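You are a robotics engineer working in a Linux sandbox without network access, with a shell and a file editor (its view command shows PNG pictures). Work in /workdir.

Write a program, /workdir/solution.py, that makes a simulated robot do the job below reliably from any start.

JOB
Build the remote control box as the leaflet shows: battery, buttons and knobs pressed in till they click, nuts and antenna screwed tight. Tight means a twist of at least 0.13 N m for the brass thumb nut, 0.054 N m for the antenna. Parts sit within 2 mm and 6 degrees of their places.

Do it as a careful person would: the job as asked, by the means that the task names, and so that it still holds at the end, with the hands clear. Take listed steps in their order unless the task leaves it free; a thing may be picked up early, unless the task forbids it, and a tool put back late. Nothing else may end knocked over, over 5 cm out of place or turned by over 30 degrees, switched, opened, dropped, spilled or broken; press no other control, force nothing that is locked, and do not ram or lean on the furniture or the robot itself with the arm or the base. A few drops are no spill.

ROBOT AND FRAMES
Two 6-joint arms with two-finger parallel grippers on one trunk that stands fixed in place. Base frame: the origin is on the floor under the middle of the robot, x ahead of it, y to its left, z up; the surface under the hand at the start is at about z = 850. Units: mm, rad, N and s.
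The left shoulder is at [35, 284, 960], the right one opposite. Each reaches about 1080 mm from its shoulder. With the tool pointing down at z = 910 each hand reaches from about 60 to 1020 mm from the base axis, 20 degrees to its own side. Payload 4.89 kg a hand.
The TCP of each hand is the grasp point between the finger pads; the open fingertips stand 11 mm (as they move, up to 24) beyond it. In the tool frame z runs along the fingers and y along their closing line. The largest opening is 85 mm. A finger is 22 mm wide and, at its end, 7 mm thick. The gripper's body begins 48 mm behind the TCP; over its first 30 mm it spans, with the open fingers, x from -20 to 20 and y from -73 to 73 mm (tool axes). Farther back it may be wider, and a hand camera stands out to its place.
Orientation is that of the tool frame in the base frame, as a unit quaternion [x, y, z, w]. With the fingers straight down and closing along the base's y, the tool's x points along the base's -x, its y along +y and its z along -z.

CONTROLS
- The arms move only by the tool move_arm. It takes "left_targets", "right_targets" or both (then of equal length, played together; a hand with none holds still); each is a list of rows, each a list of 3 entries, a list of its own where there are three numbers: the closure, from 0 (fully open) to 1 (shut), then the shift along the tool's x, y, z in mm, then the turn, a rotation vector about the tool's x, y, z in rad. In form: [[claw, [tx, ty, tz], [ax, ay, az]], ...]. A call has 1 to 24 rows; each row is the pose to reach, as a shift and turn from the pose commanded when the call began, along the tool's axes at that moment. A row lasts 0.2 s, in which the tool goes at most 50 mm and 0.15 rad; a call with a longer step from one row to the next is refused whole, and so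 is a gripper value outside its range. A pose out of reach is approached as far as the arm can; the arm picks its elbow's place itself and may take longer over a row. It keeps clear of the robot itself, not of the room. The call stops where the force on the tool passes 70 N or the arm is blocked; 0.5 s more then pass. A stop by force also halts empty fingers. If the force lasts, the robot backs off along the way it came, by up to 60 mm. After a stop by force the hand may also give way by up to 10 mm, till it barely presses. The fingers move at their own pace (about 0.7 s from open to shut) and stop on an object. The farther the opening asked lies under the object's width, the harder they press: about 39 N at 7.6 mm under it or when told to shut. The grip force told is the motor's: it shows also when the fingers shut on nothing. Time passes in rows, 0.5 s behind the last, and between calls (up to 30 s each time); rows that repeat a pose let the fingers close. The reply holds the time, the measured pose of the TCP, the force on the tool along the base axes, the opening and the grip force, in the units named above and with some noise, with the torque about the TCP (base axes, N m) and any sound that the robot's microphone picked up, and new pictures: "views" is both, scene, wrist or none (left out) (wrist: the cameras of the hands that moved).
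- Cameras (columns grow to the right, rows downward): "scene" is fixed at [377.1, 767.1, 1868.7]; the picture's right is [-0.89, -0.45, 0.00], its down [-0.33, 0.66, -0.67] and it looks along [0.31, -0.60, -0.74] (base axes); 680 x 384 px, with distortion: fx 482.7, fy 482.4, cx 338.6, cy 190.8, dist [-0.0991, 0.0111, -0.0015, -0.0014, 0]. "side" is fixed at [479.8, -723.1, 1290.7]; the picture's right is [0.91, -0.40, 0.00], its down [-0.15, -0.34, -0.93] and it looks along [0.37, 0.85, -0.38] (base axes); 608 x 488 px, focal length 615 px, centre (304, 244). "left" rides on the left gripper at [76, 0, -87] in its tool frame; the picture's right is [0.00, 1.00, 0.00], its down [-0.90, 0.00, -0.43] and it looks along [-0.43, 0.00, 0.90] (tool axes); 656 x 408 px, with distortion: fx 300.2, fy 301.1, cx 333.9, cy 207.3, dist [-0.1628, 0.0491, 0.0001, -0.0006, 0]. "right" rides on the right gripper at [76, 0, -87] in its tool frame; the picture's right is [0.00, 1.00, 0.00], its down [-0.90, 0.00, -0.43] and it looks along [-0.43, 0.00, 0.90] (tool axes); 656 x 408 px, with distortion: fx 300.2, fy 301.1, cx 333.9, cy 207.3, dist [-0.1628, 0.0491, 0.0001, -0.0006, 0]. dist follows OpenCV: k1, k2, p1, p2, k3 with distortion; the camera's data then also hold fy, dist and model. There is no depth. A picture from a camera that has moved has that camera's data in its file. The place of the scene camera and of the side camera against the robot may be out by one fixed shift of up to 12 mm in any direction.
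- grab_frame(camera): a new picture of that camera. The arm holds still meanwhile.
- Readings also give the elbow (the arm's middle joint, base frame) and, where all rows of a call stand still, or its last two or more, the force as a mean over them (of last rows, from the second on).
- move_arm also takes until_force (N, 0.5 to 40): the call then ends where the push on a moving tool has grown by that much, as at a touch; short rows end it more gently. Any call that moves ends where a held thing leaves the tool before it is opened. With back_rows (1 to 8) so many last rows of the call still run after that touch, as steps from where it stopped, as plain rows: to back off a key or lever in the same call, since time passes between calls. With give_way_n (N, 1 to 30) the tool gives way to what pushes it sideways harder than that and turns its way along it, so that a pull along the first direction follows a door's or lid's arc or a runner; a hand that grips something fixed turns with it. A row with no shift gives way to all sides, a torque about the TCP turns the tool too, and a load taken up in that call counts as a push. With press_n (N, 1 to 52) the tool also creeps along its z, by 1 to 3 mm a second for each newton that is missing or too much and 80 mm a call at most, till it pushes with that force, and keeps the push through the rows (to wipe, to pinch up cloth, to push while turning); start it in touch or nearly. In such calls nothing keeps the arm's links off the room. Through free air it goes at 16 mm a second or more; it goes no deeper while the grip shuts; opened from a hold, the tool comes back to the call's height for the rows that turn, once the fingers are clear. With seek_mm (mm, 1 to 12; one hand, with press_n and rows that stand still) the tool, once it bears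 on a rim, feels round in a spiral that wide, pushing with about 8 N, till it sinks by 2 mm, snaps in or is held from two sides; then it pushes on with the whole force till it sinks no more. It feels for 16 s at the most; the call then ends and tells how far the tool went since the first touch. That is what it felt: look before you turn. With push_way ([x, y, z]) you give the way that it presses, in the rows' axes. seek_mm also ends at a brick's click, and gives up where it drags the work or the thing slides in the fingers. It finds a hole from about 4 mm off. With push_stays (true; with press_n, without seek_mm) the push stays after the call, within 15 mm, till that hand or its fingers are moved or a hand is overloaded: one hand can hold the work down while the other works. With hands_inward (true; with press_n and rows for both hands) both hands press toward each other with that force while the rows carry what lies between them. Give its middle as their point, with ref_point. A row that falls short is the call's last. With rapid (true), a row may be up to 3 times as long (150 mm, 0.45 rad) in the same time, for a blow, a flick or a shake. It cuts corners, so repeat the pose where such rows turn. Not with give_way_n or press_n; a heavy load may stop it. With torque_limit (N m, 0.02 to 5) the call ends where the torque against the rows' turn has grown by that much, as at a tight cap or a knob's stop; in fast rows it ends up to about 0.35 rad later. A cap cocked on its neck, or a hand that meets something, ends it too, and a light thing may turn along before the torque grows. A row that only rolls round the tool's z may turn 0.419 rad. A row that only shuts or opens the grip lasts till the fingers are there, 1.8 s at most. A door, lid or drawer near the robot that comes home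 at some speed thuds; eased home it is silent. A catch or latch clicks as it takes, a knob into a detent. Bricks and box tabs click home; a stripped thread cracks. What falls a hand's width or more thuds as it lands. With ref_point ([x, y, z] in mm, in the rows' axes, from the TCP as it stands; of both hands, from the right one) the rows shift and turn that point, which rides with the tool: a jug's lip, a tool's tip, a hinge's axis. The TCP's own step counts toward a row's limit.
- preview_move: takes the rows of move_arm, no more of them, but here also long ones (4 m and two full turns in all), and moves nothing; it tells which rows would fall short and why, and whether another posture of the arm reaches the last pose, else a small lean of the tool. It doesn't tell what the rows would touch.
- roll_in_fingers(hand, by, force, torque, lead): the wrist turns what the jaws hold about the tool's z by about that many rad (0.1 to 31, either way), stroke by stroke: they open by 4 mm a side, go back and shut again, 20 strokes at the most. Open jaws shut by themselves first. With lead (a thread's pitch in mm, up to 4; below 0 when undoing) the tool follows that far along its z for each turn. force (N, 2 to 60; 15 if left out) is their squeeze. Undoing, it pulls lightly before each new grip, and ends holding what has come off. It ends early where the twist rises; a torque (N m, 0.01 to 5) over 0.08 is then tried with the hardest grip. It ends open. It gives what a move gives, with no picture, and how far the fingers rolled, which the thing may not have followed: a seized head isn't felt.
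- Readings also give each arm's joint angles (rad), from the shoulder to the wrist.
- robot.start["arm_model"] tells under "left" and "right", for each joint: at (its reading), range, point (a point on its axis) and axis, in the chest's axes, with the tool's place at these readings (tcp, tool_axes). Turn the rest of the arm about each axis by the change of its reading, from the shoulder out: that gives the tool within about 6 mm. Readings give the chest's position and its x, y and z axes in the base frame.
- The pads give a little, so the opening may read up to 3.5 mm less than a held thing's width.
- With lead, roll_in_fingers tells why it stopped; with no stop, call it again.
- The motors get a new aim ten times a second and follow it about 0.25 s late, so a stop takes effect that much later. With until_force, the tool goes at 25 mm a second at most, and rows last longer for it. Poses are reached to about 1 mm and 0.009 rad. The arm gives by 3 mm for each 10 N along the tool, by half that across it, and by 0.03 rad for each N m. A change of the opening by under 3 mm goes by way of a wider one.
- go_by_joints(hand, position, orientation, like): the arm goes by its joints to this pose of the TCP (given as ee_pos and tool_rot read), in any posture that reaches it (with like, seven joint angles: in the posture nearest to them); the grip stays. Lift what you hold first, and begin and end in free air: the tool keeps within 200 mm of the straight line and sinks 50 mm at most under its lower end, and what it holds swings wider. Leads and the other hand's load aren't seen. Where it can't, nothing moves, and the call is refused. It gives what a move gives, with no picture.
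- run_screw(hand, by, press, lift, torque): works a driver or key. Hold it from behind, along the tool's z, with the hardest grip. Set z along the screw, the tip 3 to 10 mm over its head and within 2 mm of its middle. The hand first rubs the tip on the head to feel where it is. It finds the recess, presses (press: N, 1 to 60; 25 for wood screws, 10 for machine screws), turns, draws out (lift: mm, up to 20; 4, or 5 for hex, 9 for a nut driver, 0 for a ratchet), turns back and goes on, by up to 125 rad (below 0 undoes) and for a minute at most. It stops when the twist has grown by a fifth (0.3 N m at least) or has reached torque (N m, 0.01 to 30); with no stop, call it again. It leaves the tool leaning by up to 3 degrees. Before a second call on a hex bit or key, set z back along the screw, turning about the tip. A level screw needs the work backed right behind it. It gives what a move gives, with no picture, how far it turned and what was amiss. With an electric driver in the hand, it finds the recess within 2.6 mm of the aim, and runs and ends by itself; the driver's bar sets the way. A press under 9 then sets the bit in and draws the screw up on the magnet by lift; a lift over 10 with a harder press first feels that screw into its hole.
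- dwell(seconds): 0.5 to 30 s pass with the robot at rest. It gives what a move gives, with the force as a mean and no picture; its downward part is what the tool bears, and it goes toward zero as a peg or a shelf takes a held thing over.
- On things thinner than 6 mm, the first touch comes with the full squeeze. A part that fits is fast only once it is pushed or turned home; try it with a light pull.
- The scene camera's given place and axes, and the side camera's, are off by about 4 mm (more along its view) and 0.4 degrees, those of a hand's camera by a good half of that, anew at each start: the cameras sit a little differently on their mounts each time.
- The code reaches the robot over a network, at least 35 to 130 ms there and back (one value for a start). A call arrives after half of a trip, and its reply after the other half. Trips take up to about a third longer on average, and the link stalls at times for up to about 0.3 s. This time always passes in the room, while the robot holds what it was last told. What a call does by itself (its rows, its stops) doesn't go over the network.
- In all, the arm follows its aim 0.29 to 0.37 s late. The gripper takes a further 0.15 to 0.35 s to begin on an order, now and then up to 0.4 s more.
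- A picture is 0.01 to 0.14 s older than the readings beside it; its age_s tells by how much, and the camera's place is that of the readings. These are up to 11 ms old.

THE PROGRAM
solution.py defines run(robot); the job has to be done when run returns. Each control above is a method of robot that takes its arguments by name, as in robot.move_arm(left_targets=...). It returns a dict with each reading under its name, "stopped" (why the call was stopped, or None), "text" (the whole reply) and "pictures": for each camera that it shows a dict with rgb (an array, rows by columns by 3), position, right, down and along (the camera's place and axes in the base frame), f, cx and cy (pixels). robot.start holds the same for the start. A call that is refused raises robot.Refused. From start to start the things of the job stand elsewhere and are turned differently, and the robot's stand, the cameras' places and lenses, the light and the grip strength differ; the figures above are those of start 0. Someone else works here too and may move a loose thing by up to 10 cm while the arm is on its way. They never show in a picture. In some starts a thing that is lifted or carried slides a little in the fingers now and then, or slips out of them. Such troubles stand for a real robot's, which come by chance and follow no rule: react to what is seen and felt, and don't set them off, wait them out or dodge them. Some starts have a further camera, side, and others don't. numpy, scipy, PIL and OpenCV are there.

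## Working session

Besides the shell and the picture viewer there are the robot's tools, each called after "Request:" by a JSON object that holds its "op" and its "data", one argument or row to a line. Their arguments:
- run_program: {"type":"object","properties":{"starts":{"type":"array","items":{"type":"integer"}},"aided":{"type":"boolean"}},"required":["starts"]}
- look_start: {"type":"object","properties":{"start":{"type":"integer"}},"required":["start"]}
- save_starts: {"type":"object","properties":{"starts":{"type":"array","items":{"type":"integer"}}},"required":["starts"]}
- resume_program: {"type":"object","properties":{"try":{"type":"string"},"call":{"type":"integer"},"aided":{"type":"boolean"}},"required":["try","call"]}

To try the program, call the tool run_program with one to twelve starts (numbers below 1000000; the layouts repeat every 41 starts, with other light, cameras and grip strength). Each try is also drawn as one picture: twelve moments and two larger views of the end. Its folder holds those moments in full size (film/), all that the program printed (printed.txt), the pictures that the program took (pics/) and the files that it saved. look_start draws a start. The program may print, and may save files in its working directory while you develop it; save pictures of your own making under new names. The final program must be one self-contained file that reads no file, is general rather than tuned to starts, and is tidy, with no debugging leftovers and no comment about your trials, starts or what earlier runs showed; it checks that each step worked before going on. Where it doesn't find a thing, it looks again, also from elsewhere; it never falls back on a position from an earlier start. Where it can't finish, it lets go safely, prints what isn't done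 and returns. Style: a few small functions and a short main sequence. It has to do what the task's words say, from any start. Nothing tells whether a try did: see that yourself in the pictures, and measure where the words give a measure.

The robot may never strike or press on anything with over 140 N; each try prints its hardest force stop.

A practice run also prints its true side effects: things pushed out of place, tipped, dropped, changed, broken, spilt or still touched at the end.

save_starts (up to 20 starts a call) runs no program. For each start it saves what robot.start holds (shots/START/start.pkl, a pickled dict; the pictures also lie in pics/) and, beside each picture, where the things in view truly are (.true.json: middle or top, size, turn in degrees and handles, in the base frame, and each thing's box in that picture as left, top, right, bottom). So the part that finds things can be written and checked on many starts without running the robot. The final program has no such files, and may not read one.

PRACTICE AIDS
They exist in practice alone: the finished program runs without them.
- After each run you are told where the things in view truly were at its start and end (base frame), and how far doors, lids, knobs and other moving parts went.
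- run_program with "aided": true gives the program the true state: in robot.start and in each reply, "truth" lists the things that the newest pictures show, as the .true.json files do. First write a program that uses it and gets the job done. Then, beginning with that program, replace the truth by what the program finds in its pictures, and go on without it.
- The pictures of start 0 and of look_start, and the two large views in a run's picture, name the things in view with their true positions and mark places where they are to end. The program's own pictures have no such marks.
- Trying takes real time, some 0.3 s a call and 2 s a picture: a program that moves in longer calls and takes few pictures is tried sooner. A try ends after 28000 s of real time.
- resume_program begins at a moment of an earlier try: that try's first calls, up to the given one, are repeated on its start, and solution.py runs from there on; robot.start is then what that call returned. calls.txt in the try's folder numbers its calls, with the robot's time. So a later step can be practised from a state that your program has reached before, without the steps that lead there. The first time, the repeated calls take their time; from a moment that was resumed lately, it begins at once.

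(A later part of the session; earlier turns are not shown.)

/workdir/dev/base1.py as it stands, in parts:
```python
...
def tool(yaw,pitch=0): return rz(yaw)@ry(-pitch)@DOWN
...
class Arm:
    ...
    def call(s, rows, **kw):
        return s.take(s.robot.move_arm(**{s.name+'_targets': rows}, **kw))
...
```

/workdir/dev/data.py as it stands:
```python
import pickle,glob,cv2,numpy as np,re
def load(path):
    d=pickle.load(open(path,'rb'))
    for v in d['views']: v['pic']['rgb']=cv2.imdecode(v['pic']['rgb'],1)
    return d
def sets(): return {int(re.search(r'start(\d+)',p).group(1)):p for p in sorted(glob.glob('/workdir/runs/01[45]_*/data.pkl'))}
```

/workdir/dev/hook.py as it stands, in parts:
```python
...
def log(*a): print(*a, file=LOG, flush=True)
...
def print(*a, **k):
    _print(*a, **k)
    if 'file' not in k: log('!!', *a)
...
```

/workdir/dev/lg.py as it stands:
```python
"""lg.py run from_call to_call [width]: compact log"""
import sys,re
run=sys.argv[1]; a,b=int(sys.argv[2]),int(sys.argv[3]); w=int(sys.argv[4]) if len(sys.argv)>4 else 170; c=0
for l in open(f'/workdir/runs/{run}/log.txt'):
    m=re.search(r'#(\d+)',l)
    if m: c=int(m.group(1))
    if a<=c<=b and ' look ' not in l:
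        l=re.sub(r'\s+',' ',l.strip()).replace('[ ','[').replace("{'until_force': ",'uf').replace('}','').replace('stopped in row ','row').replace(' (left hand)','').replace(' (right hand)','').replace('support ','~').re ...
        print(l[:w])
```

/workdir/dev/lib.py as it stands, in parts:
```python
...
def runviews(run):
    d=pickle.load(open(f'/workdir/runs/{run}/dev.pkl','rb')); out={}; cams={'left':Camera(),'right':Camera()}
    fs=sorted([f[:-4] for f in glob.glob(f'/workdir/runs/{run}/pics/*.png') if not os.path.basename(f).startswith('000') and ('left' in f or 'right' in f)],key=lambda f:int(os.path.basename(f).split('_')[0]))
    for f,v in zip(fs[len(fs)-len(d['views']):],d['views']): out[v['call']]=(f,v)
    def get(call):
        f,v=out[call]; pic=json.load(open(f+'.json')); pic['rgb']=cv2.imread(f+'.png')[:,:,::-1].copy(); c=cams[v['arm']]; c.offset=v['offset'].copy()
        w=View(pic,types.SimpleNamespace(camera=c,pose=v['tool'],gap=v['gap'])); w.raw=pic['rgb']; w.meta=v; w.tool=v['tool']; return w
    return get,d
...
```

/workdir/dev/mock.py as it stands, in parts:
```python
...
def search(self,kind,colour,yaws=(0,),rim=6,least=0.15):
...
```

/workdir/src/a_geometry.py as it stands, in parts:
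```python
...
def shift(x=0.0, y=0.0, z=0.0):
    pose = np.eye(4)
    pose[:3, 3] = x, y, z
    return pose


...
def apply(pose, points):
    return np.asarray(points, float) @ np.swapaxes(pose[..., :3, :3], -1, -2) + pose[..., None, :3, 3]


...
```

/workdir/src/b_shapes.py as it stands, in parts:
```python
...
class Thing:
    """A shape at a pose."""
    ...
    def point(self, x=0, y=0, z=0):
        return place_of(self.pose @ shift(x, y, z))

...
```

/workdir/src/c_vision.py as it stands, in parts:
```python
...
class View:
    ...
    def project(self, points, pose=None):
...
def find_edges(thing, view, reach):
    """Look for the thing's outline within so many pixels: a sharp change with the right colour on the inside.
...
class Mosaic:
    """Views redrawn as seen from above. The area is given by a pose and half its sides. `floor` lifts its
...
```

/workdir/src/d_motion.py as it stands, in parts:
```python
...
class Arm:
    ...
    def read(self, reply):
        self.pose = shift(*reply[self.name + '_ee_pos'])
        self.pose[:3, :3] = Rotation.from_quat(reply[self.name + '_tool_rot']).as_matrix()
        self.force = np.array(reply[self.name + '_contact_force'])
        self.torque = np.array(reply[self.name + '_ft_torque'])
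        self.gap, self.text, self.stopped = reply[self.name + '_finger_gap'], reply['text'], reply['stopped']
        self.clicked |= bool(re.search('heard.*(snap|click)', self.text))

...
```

```bash
cd /workdir; ls runs | tr '\n' ' '; echo; grep -l "left the tool" runs/*/log.txt runs/*/printed.txt 2>/dev/null | tr '\n' ' '; echo; for r in runs/01[5-7]*; do echo -n "$r $(grep -c '^> pick' $r/log.txt) $(grep -c '#.*left the tool' $r/log.txt); "; done; python3 - <<'EOF'
import pickle
for run,calls,name in (('018_start3',(30,41,50,60,70),'battery'),('018_start21',(30,41,50,60,72,100,150,300),'battery')):
    d=pickle.load(open(f'/workdir/runs/{run}/dev.pkl','rb'))
    for c in calls:
        v=[v for v in d['views'] if v['call']>=c and any(name in t['name'] for t in v['truth'])]
        if v: print(run,v[0]['call'],[t for t in v[0]['truth'] if name in t['name']], v[0]['box'][:2,3].round())
EOF
```

```text
002_start1 004_start21 005_start33 006_start10 006_start22 006_start33 006_start39 007_start33 008_start33 009_start33 010_start33 011_start33 012_start33 013_start0 013_start13 013_start14 013_start15 013_start21 013_start22 013_start27 013_start3 013_start30 013_start31 013_start4 013_start8 014_start30 015_start0 015_start14 015_start15 015_start21 015_start22 015_start27 015_start3 015_start4 015_start8 016_start0 016_start14 016_start33 016_start8 017_start0 017_start14 018_start0 018_start14 018_start21 018_start27 018_start3 018_start33 018_start4 018_start8 
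runs/009_start33/log.txt runs/018_start14/log.txt runs/018_start21/log.txt runs/018_start27/log.txt runs/018_start3/log.txt runs/018_start33/log.txt runs/018_start4/log.txt runs/018_start8/log.txt runs/018_start14/printed.txt runs/018_start21/printed.txt runs/018_start27/printed.txt runs/018_start3/printed.txt runs/018_start33/printed.txt runs/018_start4/printed.txt runs/018_start8/printed.txt 
runs/015_start0 0 0; runs/015_start14 0 0; runs/015_start15 0 0; runs/015_start21 0 0; runs/015_start22 0 0; runs/015_start27 0 0; runs/015_start3 0 0; runs/015_start4 0 0; runs/015_start8 0 0; runs/016_start0 2 0; runs/016_start14 2 0; runs/016_start33 2 0; runs/016_start8 4 0; runs/017_start0  ; runs/017_start14  ; 018_start3 31 [{'name': 'nine-volt battery', 'centre': [554.0, -225.0, 868.0], 'size': [48.0, 26.0, 18.0], 'yaw': 121.0, 'tilt': 0, 'foot_top_z': [859.0, 876.0]}] [740. -77.]
018_start3 41 [{'name': 'nine-volt battery', 'centre': [677.0, -100.0, 883.0], 'size': [48.0, 26.0, 18.0], 'yaw': -35.0, 'tilt': 92, 'foot_top_z': [866.0, 900.0]}] [740. -77.]
018_start3 51 [{'name': 'nine-volt battery', 'centre': [677.0, -100.0, 883.0], 'size': [48.0, 26.0, 18.0], 'yaw': -35.0, 'tilt': 92, 'foot_top_z': [866.0, 900.0]}] [740. -77.]
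018_start3 61 [{'name': 'nine-volt battery', 'centre': [677.0, -100.0, 883.0], 'size': [48.0, 26.0, 18.0], 'yaw': -35.0, 'tilt': 92, 'foot_top_z': [866.0, 900.0]}] [740. -77.]
018_start3 71 [{'name': 'nine-volt battery', 'centre': [677.0, -100.0, 883.0], 'size': [48.0, 26.0, 18.0], 'yaw': -35.0, 'tilt': 92, 'foot_top_z': [866.0, 900.0]}] [740. -77.]
018_start21 31 [{'name': 'nine-volt battery', 'centre': [720.0, -202.0, 868.0], 'size': [48.0, 26.0, 18.0], 'yaw': -86.0, 'tilt': 0, 'foot_top_z': [859.0, 876.0]}] [778.  70.]
018_start21 42 [{'name': 'nine-volt battery', 'centre': [742.0, -96.0, 868.0], 'size': [48.0, 26.0, 18.0], 'yaw': 68.0, 'tilt': 180, 'foot_top_z': [859.0, 876.0]}] [778.  70.]
018_start21 51 [{'name': 'nine-volt battery', 'centre': [742.0, -96.0, 868.0], 'size': [48.0, 26.0, 18.0], 'yaw': 68.0, 'tilt': 180, 'foot_top_z': [859.0, 876.0]}] [778.  70.]
018_start21 60 [{'name': 'nine-volt battery', 'centre': [773.0, 28.0, 879.0], 'size': [48.0, 26.0, 18.0], 'yaw': -58.0, 'tilt': 180, 'foot_top_z': [870.0, 887.0]}] [778.  70.]
018_start21 72 [{'name': 'nine-volt battery', 'centre': [773.0, 28.0, 879.0], 'size': [48.0, 26.0, 18.0], 'yaw': -58.0, 'tilt': 180, 'foot_top_z': [870.0, 887.0]}] [778.  70.]
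018_start21 101 [{'name': 'nine-volt battery', 'centre': [770.0, 30.0, 872.0], 'size': [48.0, 26.0, 18.0], 'yaw': -90.0, 'tilt': 180, 'foot_top_z': [863.0, 880.0]}] [779.  69.]
018_start21 150 [{'name': 'nine-volt battery', 'centre': [770.0, 30.0, 872.0], 'size': [48.0, 26.0, 18.0], 'yaw': -90.0, 'tilt': 180, 'foot_top_z': [863.0, 880.0]}] [778.  70.]
018_start21 302 [{'name': 'nine-volt battery', 'centre': [769.0, 30.0, 872.0], 'size': [48.0, 26.0, 18.0], 'yaw': -90.0, 'tilt': 180, 'foot_top_z': [863.0, 880.0]}] [778.  69.]grep: runs/017_start0/log.txt: No such file or directory
grep: runs/017_start0/log.txt: No such file or directory
grep: runs/017_start14/log.txt: No such file or directory
grep: runs/017_start14/log.txt: No such file or directory
```

```bash
cd /workdir; cat > dev/show.py <<'EOF'
"""show.py out run:call[:x,y,z] ...  crops of views"""
from lib import *
import sys
ims=[]
for a in sys.argv[2:]:
    p=a.split(':'); get,d=runviews(p[0]); calls=[v['call'] for v in d['views']]; c=min(calls,key=lambda k:abs(k-int(p[1]))); v=get(c)
    im=(255*(v.raw/255.)**0.7).astype(np.uint8)
    if len(p)>2:
        if ',' in p[2]: pt=np.array(eval(p[2]),float)
        else: pt=np.array([t for t in v.meta['truth'] if p[2] in t['name']][int(p[3]) if len(p)>3 else 0]['centre'])
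        u=v.project(pt[None])[0]; k=3; im=cv2.getRectSubPix(cv2.resize(im,None,fx=k,fy=k,interpolation=cv2.INTER_CUBIC),(500,400),tuple(map(float,u*k)))
    else: im=cv2.resize(im,(643,400))
    cv2.putText(im,f'{p[0][4:]} {c}',(5,15),0,0.5,(255,255,0),1); ims.append(im)
w=max(i.shape[1] for i in ims); ims=[np.pad(i,((0,0),(0,w-i.shape[1]),(0,0))) for i in ims]; n=3 if len(ims)>4 else 2
while len(ims)%n: ims.append(0*ims[0])
cv2.imwrite(f'/workdir/v/{sys.argv[1]}.png',np.vstack([np.hstack(ims[i:i+n]) for i in range(0,len(ims),n)])[:,:,::-1])
EOF
cd dev; python3 show.py a 018_start21:26:battery 018_start21:28:battery 018_start21:46:battery 018_start21:48:battery 018_start3:51:battery 018_start21:72:battery
```

```text
(no output)
```

View /workdir/v/a.png

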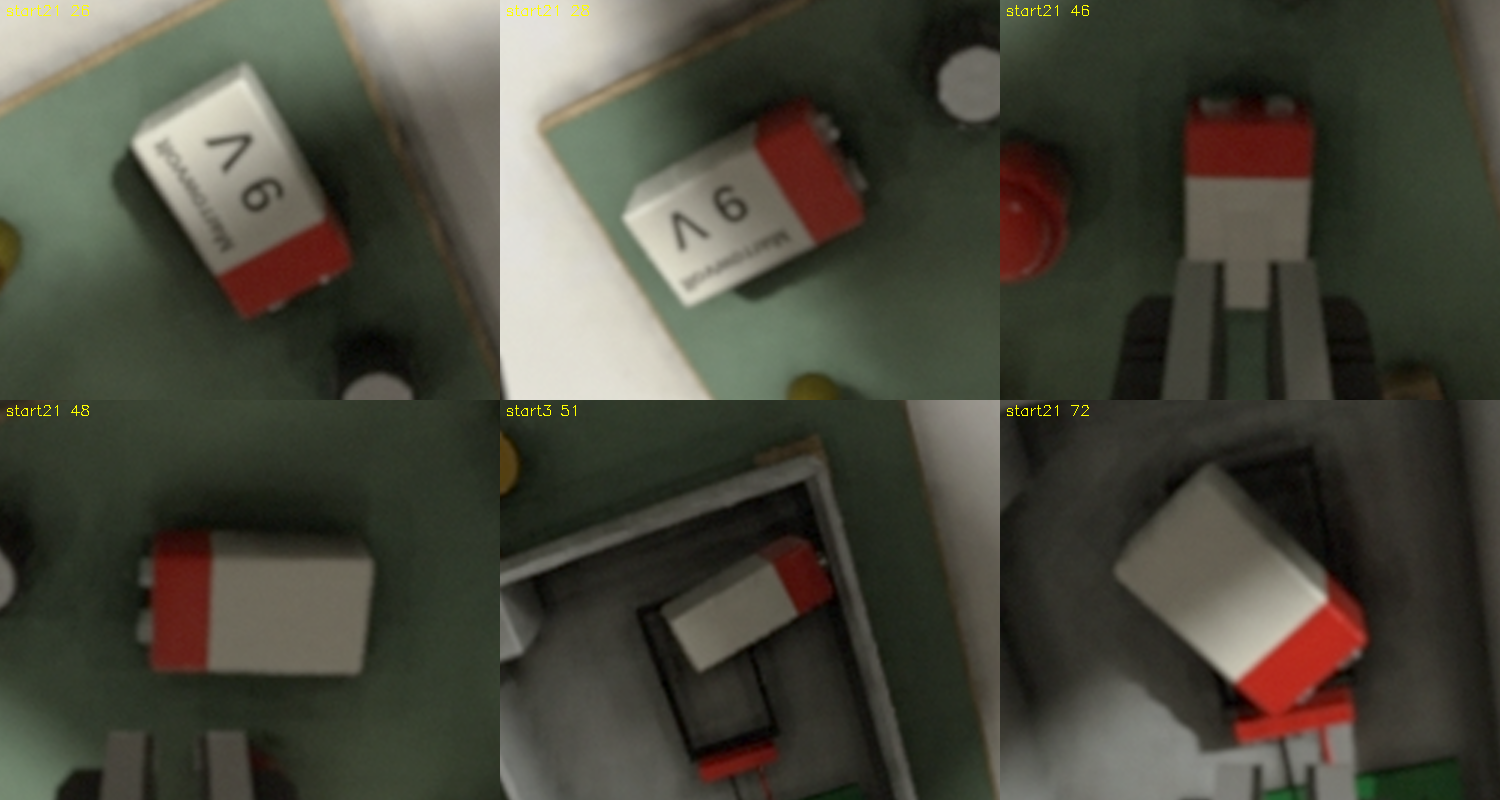

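```bash
cd /workdir; python3 - <<'EOF'
import re,glob
for s in (33,0,8,14,4,3,27,21):
    L=open(f'runs/018_start{s}/log.txt').read().split('\n'); out=[]; inside=False
    for i,l in enumerate(L):
        if l.startswith('> start_thread'): inside=True; out.append('\n  '+l[15:].replace(' ','')+':'); prev=None
        elif l.startswith('< start_thread'): inside=False; out.append('OK')
        elif l.startswith('!!') and inside: inside=False; out.append('FAIL')
        elif inside:
            m=re.search(r'#(\d+) t\d+ \w (\d+)r c\S+ (\{.*\})? ?p \[(.*?)\] tilt (\S+) yaw (\S+) f \[(.*?)\]',l)
            if m:
                p=[float(x) for x in m.group(4).split()]; f=[float(x) for x in m.group(7).split()]; yaw=float(m.group(6))
                if m.group(3): touch=(p,yaw,f); n=0; out.append(f'[z{p[2]} f{f[2]}')
                else:
                    if prev and prev[0]=='t' and abs((yaw-prev[1]+180)%360-180)>2: out.append(f'turn{(prev[1]-yaw)%360:.0f} f{f[2]}')
                    if m.group(2)=='4' and prev and p[2]>prev[2]+1 and abs((yaw-prev[1]+180)%360-180)<2 and prev[0]!='t': out.append(f'pull{f[2]}]')
                prev=('t' if m.group(3) else 'm',yaw,p[2])
    print(s,' '.join(out)[:1500])
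EOF
```

```text
33 
  #82t174(82,43,58): [z939.2 f1.3 [z939.1 f0.4 [z939.1 f-0.4 [z939.1 f-0.1 [z939.4 f-3.3 turn115 f0.3 pull-2.6] OK 
  #176t418(-82,43,58): [z941.3 f-2.3 turn185 f-0.4 pull-2.9] OK
0 
  #84t205(82,43,58): [z939.8 f0.3 pull-0.6] [z939.9 f0.5 pull-0.1] [z940.0 f0.8 pull-0.3] [z940.9 f-0.2 pull0.2] [z939.8 f-0.1 [z941.3 f0.0 pull-0.6] FAIL 
  #173t396(82,43,58): [z939.5 f1.8 [z939.2 f-0.2 [z939.1 f-2.3 pull-0.7] [z939.7 f0.5 [z939.8 f0.0 pull-1.5] [z939.1 f-1.4 pull0.3] FAIL 
  #226t492(-82,43,58): [z939.9 f0.4 turn186 f3.4 OK 
  #328t807(-82,43,58): [z947.2 f0.1 FAIL 
  #508t1221(36,43,60): FAIL 
  #529t1280(36,43,60): [z946.1 f0.5 [z946.1 f1.0 turn150 f5.1 pull-0.6] [z945.9 f-0.4 turn150 f5.2 pull0.0] [z946.1 f0.8 [z946.1 f0.8 turn149 f4.2 pull-0.3] [z946.2 f0.7 turn155 f2.9 pull-0.2] FAIL
8 
  #107t261(82,43,58): [z939.6 f1.3 turn187 f4.3 OK 
  #193t513(82,43,58): [z946.8 f0.7 FAIL 
  #254t668(-82,43,58): [z941.0 f-0.2 [z941.1 f0.3 turn75 f3.3 OK 
  #405t1031(-82,43,58): [z945.9 f0.1 [z948.1 f-3.0 FAIL
14 
  #92t227(82,43,58): [z938.8 f1.1 [z938.8 f-0.2 [z938.7 f-2.2 turn320 f3.0 pull-5.2] OK 
  #121t284(82,43,58): [z948.5 f0.6 FAIL 
  #155t364(-82,43,58): [z942.6 f0.4 turn106 f2.8 OK 
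  #285t716(-82,43,58): FAIL
4 
  #84t204(82,43,58): [z942.2 f0.8 turn188 f1.7 OK 
  #157t413(82,43,58): [z945.9 f0.3 [z946.2 f0.4 turn187 f6.7 FAIL 
  #189t491(82,43,58): [z946.3 f1.6 [z946.2 f1.0 FAIL 
  #218t554(-82,43,58): [z939.8 f0.0 [z939.6 f-0.1 pull0.0] [z939.6 f-0.3 [z939.6 f-1.0 [z939.6 f1.4 pull-0.6] [z939.7 f-0.2 pull-0.8] FAIL 
  #275t653(-82,43,58): [z941.4 f0.5 turn114 f2.1 pull-2.6] OK 
  #422t1067(-82,43,58): [z948.7 f-0.5 [z949.4 f-3.7 [z948.7 f-2.9 FAIL
3 
  #164t643(82,43,58): [z936.9 f0.3 [z936.7 f0.8 pull-0.2] [z936.8 f-2.1 [z936.9 f-0.2 pull0.1] [z936.6 f0.8 pull-1.0] [z936.8 f0.7 FAIL 
  #216t734(82,43,58): [z940.3 f0.1 turn187 f0.7 OK 
  #289t942(-82,43,58): [z940.1 f-0.2 turn165 f0.8 OK 
  #389t1277(-82,43,58): [z942.4 f-0.8 [z943.6 f-3.4 [z942.6 f0.2 turn164 f0.1 pull-3.0] OK
27 
  #84t205(82,43,58): [z939.8 f0.1 turn188 f2.2 OK 
  #154t416(82,43,58): [z947.0 f0.1 [z947.0 f-0.1 FAIL 
  #190t489(-82,43,58): [z940.7 f0.3 turn76 f2.4 OK 
  #553t1190(36,43,60): [z945.6 f1.0 turn4 f2.3 pull-0.7] [z945.7 f0.8 turn5 f2.8 pull0.1] FAIL 
  #586t1250(36,43,60): [z945.7 f0.5 [z945.6 f2.0 turn10 f2.9 pull-0.6] [z945.6 f0.5 turn9 f2.2 pull0.6] [z945.7 f0.5 turn10 f4.6 pull-0.2] [z945.6 f1.1 turn9 f3.3 pull-0.1] [z945.7 f0.1 turn10 f3.7 pull-0.1] FAIL 
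  #643t1339(36,43,60): [z945.9 f0.0 turn10 f2.1 pull-1.1] [z945.8 f0.8 turn10 f4.1 pull-0.5] [z946.1 f1.3 turn10 f2.3 pull0.7] [z946.1 f-0.2 [z946.1 f0.3 turn10 f3.7 pull-0.1] [z946.2 f0.6 turn10 f3.3 pull0.8] FAIL
21 
  #190t508(82,43,58): [z939.8 f0.5 turn110 f2.4 OK 
  #276t776(82,43,58): [z947.3 f0.7 [z947.1 f1.4 [z947.2 f0.3 FAIL 
  #307t830(82,43,58): [z947.4 f0.7 FAIL 
  #331t882(-82,43,58): [z940.3 f-1.3 turn191 f2.5 pull-4.1] OK
```

```bash
cd /workdir; python3 dev/lg.py 018_start0 519 571 200 | cut -c1-175 | head -70; cd dev; python3 show.py a 018_start0:530:antenna 018_start0:535:antenna 018_start27:554:antenna 018_start27:587:antenna 018_start0:509:antenna 018_start0:85:nut:0
```

```text
#519 t1247 r 12r c0.69 p [39.2 -249.5 950.6] T0.2 Y90 f [0.2 -0.1 -0.2] tz -0.01 g25.4 0.0
< look_closely +13s cpu 6.3 antenna [40. -248.6 0. ] T0 (err [1. -0.9 -0.5] tt0)
> next_move #520 t1247 (36, 43, 60)
< next_move +0s cpu 5.8 left cost 68 direct True T0/0 opening 29
> pick #520 t1247
#521 t1264 r 23r c0.69 p [725.5 -502.1 1122.2] T0.3 Y90 f [0.3 -0.1 -0.7] tz 0.01 g25.4 0.0
#522 t1269 l 19r c0.66 p [41.3 -245.3 949. ] T0.3 Y70 f [0.7 -0.7 -0.6] tz -0.03 g29.1 0.2
#523 t1270 l 1r c0.66 p [41.2 -245.4 949. ] T0.3 Y70 f [-0.6 0.4 0. ] tz 0.0 g29.1 0.0
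~pick antenna [39.3 -248.6 0. ] T0 (err [1.1 -0.2 -0.5] tt0) 0.57
~pick antenna [40. -248.6 0. ] T0 (err [1. -0.9 -0.5] tt0) 0.62
#525 t1274 l 13r c0.66 uf6 p [38.5 -248.1 887.9] T0.3 Y70 f [0.3 0.1 0.3] tz 0.0 g29.1 0.1
#526 t1275 l 3r c0.66 uf6 p [38.8 -248.2 880.2] T0.3 Y70 f [-0.4 -0.7 0. ] tz 0.0 g29.1 0.0
#527 t1276 l 1r c1.00 p [38.8 -248.2 880.2] T0.3 Y70 f [-0.4 -1.1 0.3] tz 0.01 g14.3 39.3
#528 t1278 l 1r c1.00 p [39.1 -249.1 895.6] T0.3 Y70 f [0. -0.3 -0.4] tz -0.01 g14.3 38.4
< pick +31s cpu 0.5
#529 t1280 l 10r c1.00 p [36.9 45.1 954.1] T0.0 Y70 f [-0.2 0.4 0. ] tz -0.02 g14.3 38.9
> screw_on #529 t1280 (36, 43, 60)
> start_thread #529 t1280 (36, 43, 60)
> line_up #529 t1280 (36, 43, 60)
~line_up antenna [35.9 43.3 73.9] T0 (err [-1.1 0.5 0.4] tt0) 0.36
~line_up closed case [-1.1 0.7 -0.3] T0 0.48
< line_up +0s cpu 0.6 move [1.95 0.03 -13.77] box [826.56 124.72 850. ] held at [0.2 0. 30.2]
#531 t1282 l 1r c1.00 p [37. 46.6 948.5] T0.1 Y70 f [0.2 -0.1 1. ] tz -0.01 g14.3 38.9
#532 t1284 l 8r c1.00 uf3 p [36.5 46. 946.1] T0.1 Y70 f [0.5 0.7 0.5] tz 0.01 g14.3 38.7 row7: TOUCH
#533 t1285 l 1r c1.00 p [36.9 45.1 951.6] T0.1 Y70 f [0.6 0.4 -0.3] tz 0.01 g14.3 39.1
> line_up #533 t1285 (36, 43, 60)
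~line_up antenna [35.8 43. 71.4] T0 (err [-0.8 0.4 -0.1] tt0) 0.45
~line_up antenna [34.7 40.1 71.7] T9 (err [0.9 -0.3 -0.2] tt0) 0.46
~line_up antenna [35.8 43. 71.4] T0 (err [-0.8 0.4 -0.1] tt0) 0.45
~line_up closed case [0.1 -0.1 -0.4] T0 0.47
< line_up +0s cpu 0.5 move [0.13 -0.28 -11.05] box [826.5 124.59 850. ] held at [0.2 0. 30.2]
#535 t1287 l 1r c1.00 p [36.8 45.2 948.3] T0.1 Y70 f [0.6 0.3 -1.4] tz 0.0 g14.3 38.7
#536 t1289 l 8r c1.00 uf3 p [36.9 45.1 946.1] T0.1 Y70 f [0.4 -0.6 1. ] tz -0.01 g14.3 38.6 row6: TOUCH
#537 t1293 l 19r c1.00 p [36.7 43.9 946.3] T0.2 Y-80 f [2. -1.1 5.1] tz 0.01 g14.3 39.2
#538 t1295 l 4r c1.00 p [35.4 44.2 948. ] T0.0 Y-80 f [-0.2 0.3 -0.6] tz 0.02 g14.3 38.3
#539 t1300 l 19r c1.00 p [36.3 44.8 950.1] T0.2 Y69 f [0.5 -0.4 -0.1] tz -0.01 g14.3 38.7
#540 t1300 l 1r c1.00 p [36.2 44.6 950.9] T0.2 Y69 f [-0.7 -0.5 -0.5] tz -0.01 g14.3 39.2
> line_up #540 t1300 (36, 43, 60)
~line_up antenna [34.9 42.3 70.7] T0 (err [-1.6 1.2 -0.8] tt0) 0.42
~line_up antenna [34.4 40.6 70.9] T7 (err [0.6 0.3 -0.8] tt0) 0.43
~line_up antenna [34.9 42.3 70.7] T0 (err [-1.6 1.2 -0.8] tt0) 0.42
~line_up closed case [-0.1 0.1 -0.3] T0 0.47
< line_up +0s cpu 0.7 move [0.41 -0.12 -10.96] box [826.59 124.69 850. ] held at [0.2 0. 30.2]
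#542 t1302 l 1r c1.00 p [36.3 44.6 947.9] T0.2 Y69 f [0.2 0.4 0.6] tz -0.03 g14.3 39.1
#543 t1304 l 7r c1.00 uf3 p [36.8 45. 945.9] T0.2 Y69 f [0. 1.2 -0.4] tz 0.0 g14.3 38.9 row5: TOUCH
#544 t1308 l 19r c1.00 p [36.5 44.8 946.1] T0.4 Y-81 f [0.6 -0.4 5.2] tz -0.01 g14.3 39.1
#545 t1310 l 4r c1.00 p [36.4 44.7 948. ] T0.4 Y-80 f [0.6 -0.1 0. ] tz -0.02 g14.3 38.6
#546 t1315 l 19r c1.00 p [36.2 45.3 950.9] T0.1 Y69 f [0.5 1. -0.1] tz -0.02 g14.3 38.3
#547 t1316 l 1r c1.00 p [36.1 45.3 950.7] T0.1 Y69 f [0.1 -0.1 0.3] tz 0.01 g14.3 38.7
> line_up #547 t1316 (36, 43, 60)
~line_up antenna [34.8 42.7 70.5] T0 (err [-2. 0.4 0. ] tt0) 0.35
~line_up antenna [34. 40.6 70.6] T9 (err [0.7 -0.7 -0.3] tt0) 0.39
~line_up antenna [34.8 42.7 70.5] T0 (err [-2. 0.4 0. ] tt0) 0.35
~line_up closed case [0. 0.1 -0.3] T0 0.47
< line_up +0s cpu 1.0 move [0.23 -0.17 -10.94] box [826.66 124.69 850. ] held at [0.2 0. 30.2]
#549 t1318 l 1r c1.00 p [36.1 45.2 948.7] T0.1 Y69 f [0.5 0.4 0.1] tz 0.01 g14.3 39.2
#550 t1320 l 8r c1.00 uf3 p [36.1 45.5 946.1] T0.1 Y69 f [1. 0.6 0.8] tz -0.02 g14.3 38.9 row7: TOUCH
#551 t1321 l 1r c1.00 p [36.2 45.3 951.2] T0.2 Y69 f [-0.7 0.1 -0.5] tz -0.03 g14.3 39.1
> line_up #551 t1321 (36, 43, 60)
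~line_up antenna [35.2 43.4 71. ] T0 (err [-1.2 -0. -0.5] tt0) 0.42
~line_up antenna [34.1 40.7 71.3] T9 (err [0.4 -0.7 -0.6] tt0) 0.37
~line_up antenna [35.2 43.4 71. ] T0 (err [-1.2 -0. -0.5] tt0) 0.42
~line_up closed case [0.1 -0.1 -0.3] T0 0.47
< line_up +0s cpu 1.1 move [-0.78 0.09 -11. ] box [826.57 124.55 850. ] held at [0.2 0. 30.2]
#553 t1323 l 1r c1.00 p [36.3 44.7 948. ] T0.1 Y69 f [-0.5 -0.1 -0.3] tz 0.01 g14.3 38.5
#554 t1325 l 7r c1.00 uf3 p [36.5 44.4 946.1] T0.1 Y69 f [-0.5 0.3 0.8] tz -0.01 g14.3 39.5 row5: TOUCH
#555 t1329 l 19r c1.00 p [37.1 43.6 946.2] T0.3 Y-80 f [-0.8 -0.6 4.2] tz 0.0 g14.3 39.6
#556 t1331 l 4r c1.00 p [36.4 44.4 948.1] T0.3 Y-80 f [0.5 0.1 -0.3] tz -0.01 g14.3 38.3
#557 t1335 l 19r c1.00 p [36.4 44.7 949.9] T0.2 Y70 f [-0.7 -0.4 0.7] tz 0.01 g14.3 38.9
#558 t1336 l 1r c1.00 p [36.4 44.7 950.9] T0.2 Y70 f [-0.5 -0.3 -0.1] tz 0.0 g14.3 39.1
```

View /workdir/v/a.png

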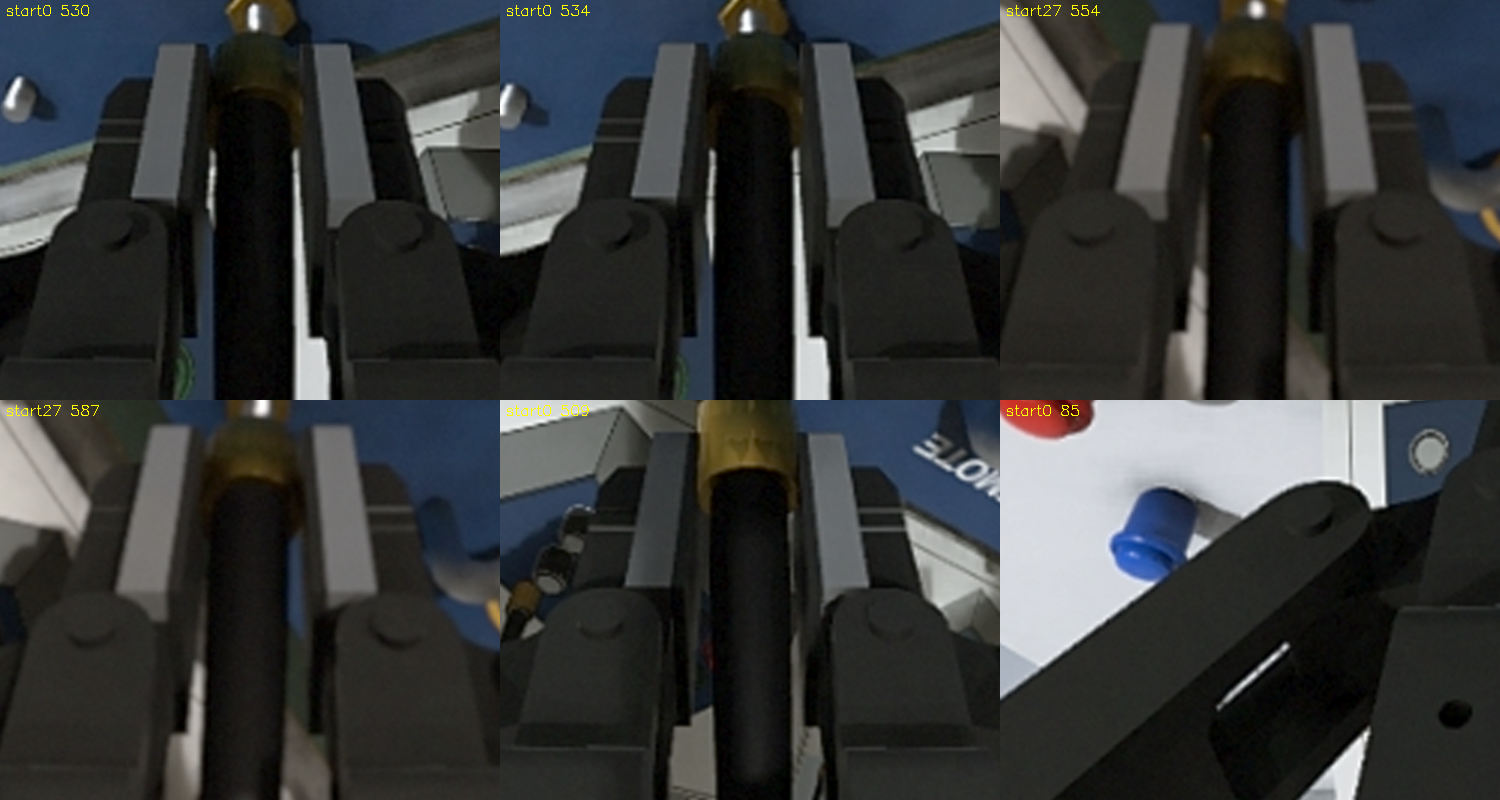

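```bash
cd /workdir/dev; cat > t_ant.py <<'EOF'
from lib import *
ims=[]
for run,calls in (('018_start0',(509,530,541)),('018_start27',(554,587,644))):
    get,d=runviews(run)
    for c in calls:
        v=get(c); t=Thing('antenna',v.tool@v.meta['held'][1])
        k=9; im=(255*(v.raw/255.)**0.45).astype(np.uint8); im=cv2.resize(im,None,fx=k,fy=k,interpolation=cv2.INTER_CUBIC)
        P,N,X,W,M=find_edges(t,v,4); U=v.project(apply(t.pose,P))
        for u,x,w in zip(U,X,W):
            cv2.circle(im,tuple(((u+.5)*k).astype(int)),2,(0,255,255),-1); cv2.circle(im,tuple(((x+.5)*k).astype(int)),2,(255,int(255*w),0),-1)
        c=v.project(t.point(0,0,9)[None])[0]; ims.append(cv2.getRectSubPix(im,(500,480),tuple(map(float,c*k))))
cv2.imwrite('/workdir/v/a.png',np.vstack([np.hstack(ims[:3]),np.hstack(ims[3:])])[:,:,::-1])
EOF
python3 t_ant.py
```

```text
(no output)
```

View /workdir/v/a.png

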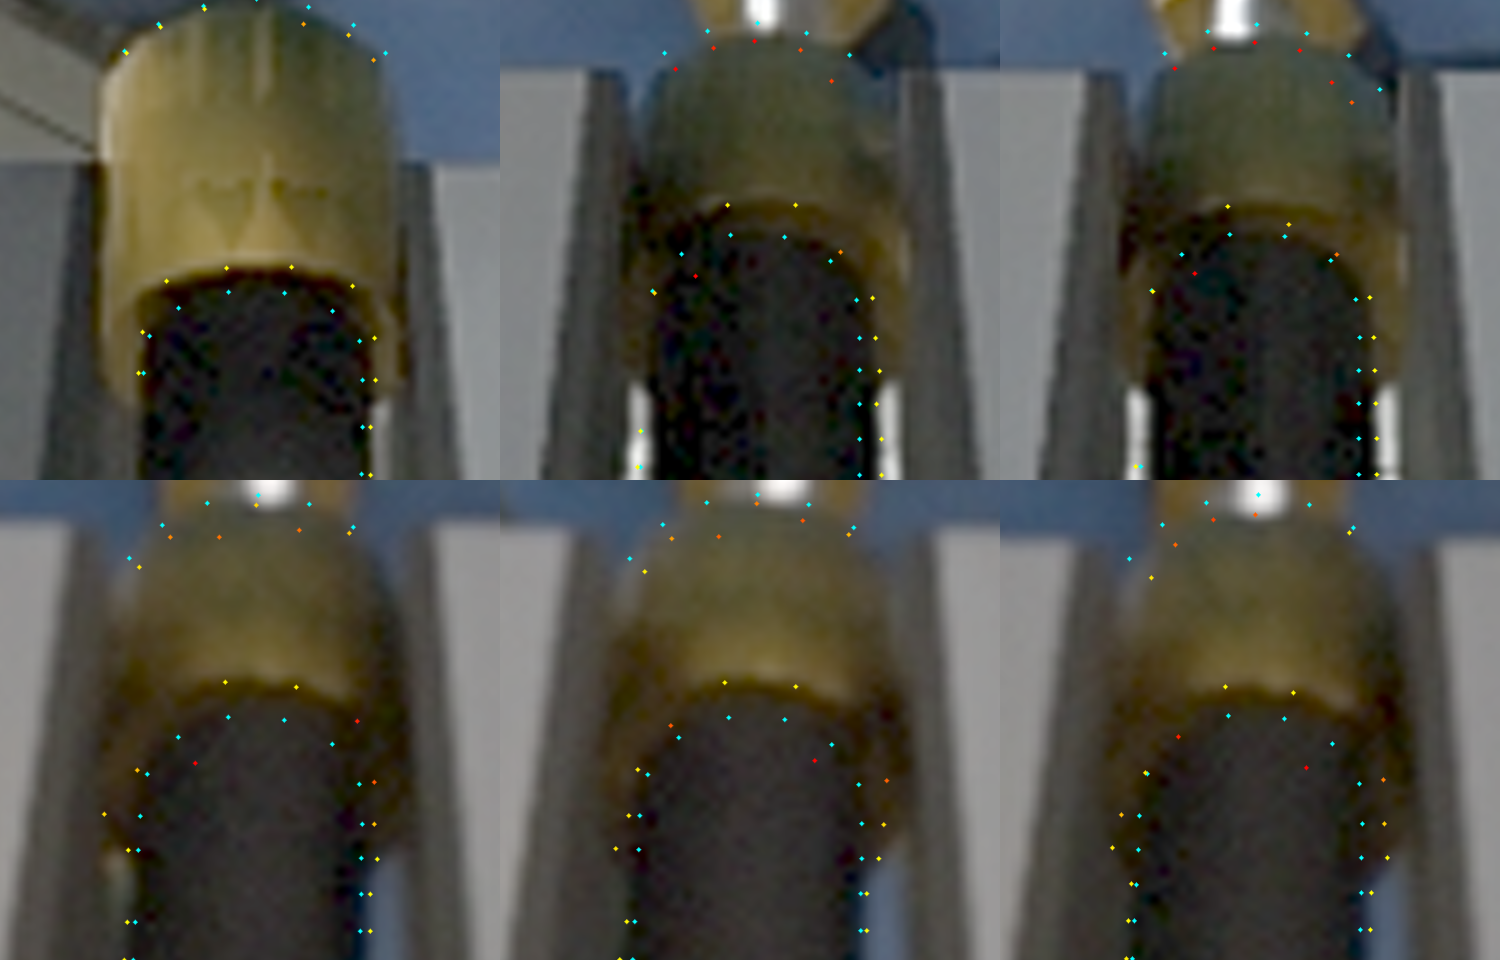

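```bash
cd /workdir/dev; cat > t_stand.py <<'EOF'
from lib import *
ims=[]
for run,calls in (('018_start0',(67,69)),('018_start27',(68,70)),('018_start21',(157,159)),('018_start3',(148,150))):
    get,d=runviews(run); cs=[v['call'] for v in d['views']]
    V=[get(min(cs,key=lambda k:abs(k-c))) for c in calls]
    for v in V:
        m=Mosaic([v],v.meta['box']@shift(-190,0,20),(150,100),0.6); rgb,seen=m.layers[0]
        ims.append((255*np.clip(rgb/255,0,1)**0.6*seen[...,None]).astype(np.uint8)[::-1])
cv2.imwrite('/workdir/v/a.png',np.vstack([np.hstack(ims[i:i+3]) for i in (0,3)])[:,:,::-1])
EOF
python3 t_stand.py; grep -n "survey" ../runs/018_start33/log.txt | cut -c1-60 | head -20; python3 show.py b 018_start33:308 018_start33:310 018_start33:312 018_start33:314
```

```text
30:> survey #18 t35
38:< survey +7s cpu 14.0 panel [-210.1    1.    25.1] tilt 0
362:> survey #254 t647
369:< survey +10s cpu 20.7 red button [245.5 146.4  -0. ] ti
370:> survey #260 t656
377:< survey +27s cpu 57.0 red button [245.5 146.4  -0. ] ti
378:> survey #266 t683
386:< survey +42s cpu 52.3 red button [245.5 146.4  -0. ] ti
416:> survey #290 t807
424:< survey +12s cpu 14.9 knob [-74.2 -37.1  67.2] tilt 85 
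425:> survey #297 t819
432:< survey +22s cpu 59.1 knob [-111.9  -44.4   17.3] tilt 
433:> survey #303 t841
441:< survey +42s cpu 67.9 red button [245.6 146.1  -0. ] ti
442:> survey #310 t883
450:< survey +42s cpu 10.0 knob [-73.2 -22.2  67.4] tilt 86 
451:> survey #317 t925
458:< survey +17s cpu 12.5 red button [245.2 146.1  -0. ] ti
459:> survey #323 t941
467:< survey +25s cpu 52.0 red button [245.2 146.1  -0. ] ti
```

View /workdir/v/a.png

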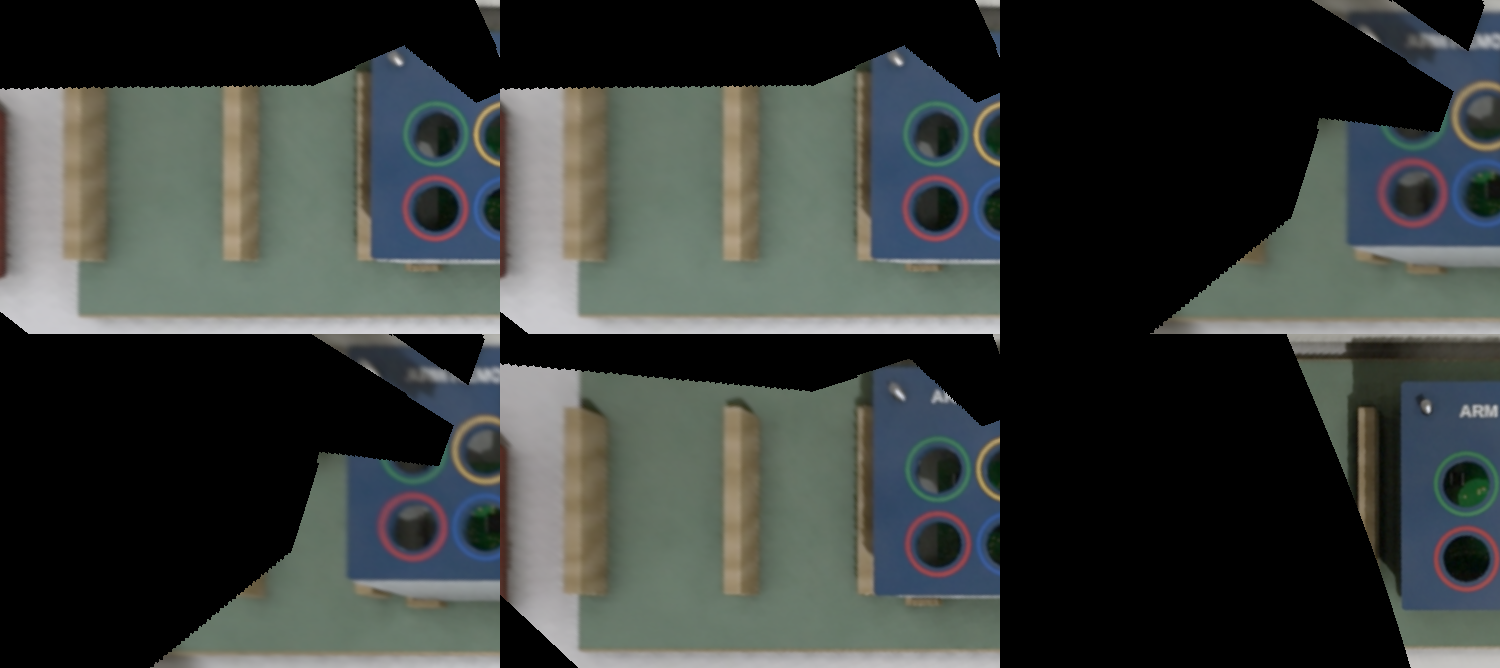

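View /workdir/v/b.png

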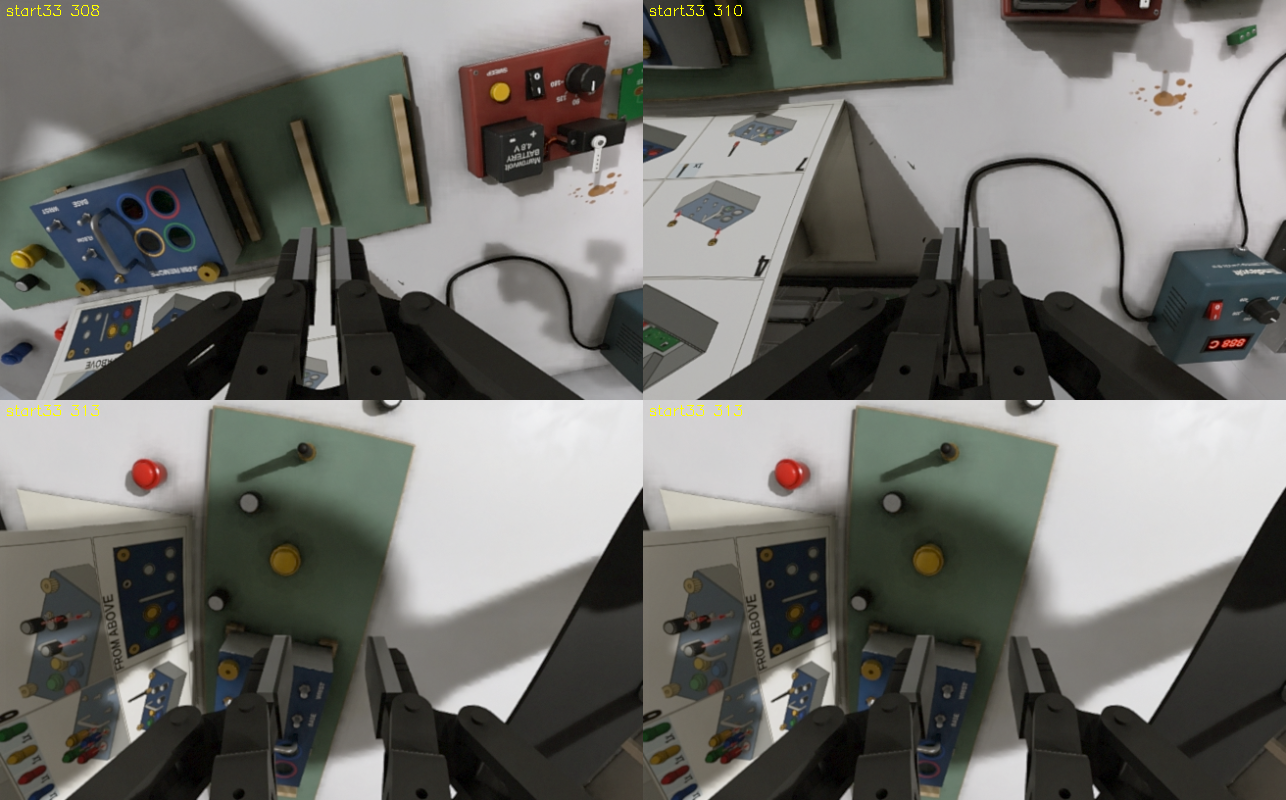

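```bash
cd /workdir/dev; cat > t_up.py <<'EOF'
from lib import *
ims=[]
for run,calls,name in (('018_start33',(386,388,391,402,404,407),'blue push'),('018_start27',(408,410,414),'yellow push'),('018_start33',(437,439,442),'red push')):
    get,d=runviews(run)
    for c in calls:
        v=get(c); t=[t for t in v.meta['truth'] if name in t['name']]
        if not t: continue
        k=5; im=(255*(v.raw/255.)**0.6).astype(np.uint8); im=cv2.resize(im,None,fx=k,fy=k,interpolation=cv2.INTER_CUBIC)
        u=v.project(np.array([t[0]['centre']]))[0]; ims.append(cv2.getRectSubPix(im,(380,340),tuple(map(float,u*k))))
while len(ims)<12: ims.append(ims[0]*0)
cv2.imwrite('/workdir/v/a.png',np.vstack([np.hstack(ims[i:i+4]) for i in (0,4,8)])[:,:,::-1])
EOF
python3 t_up.py
```

```text
(no output)
```

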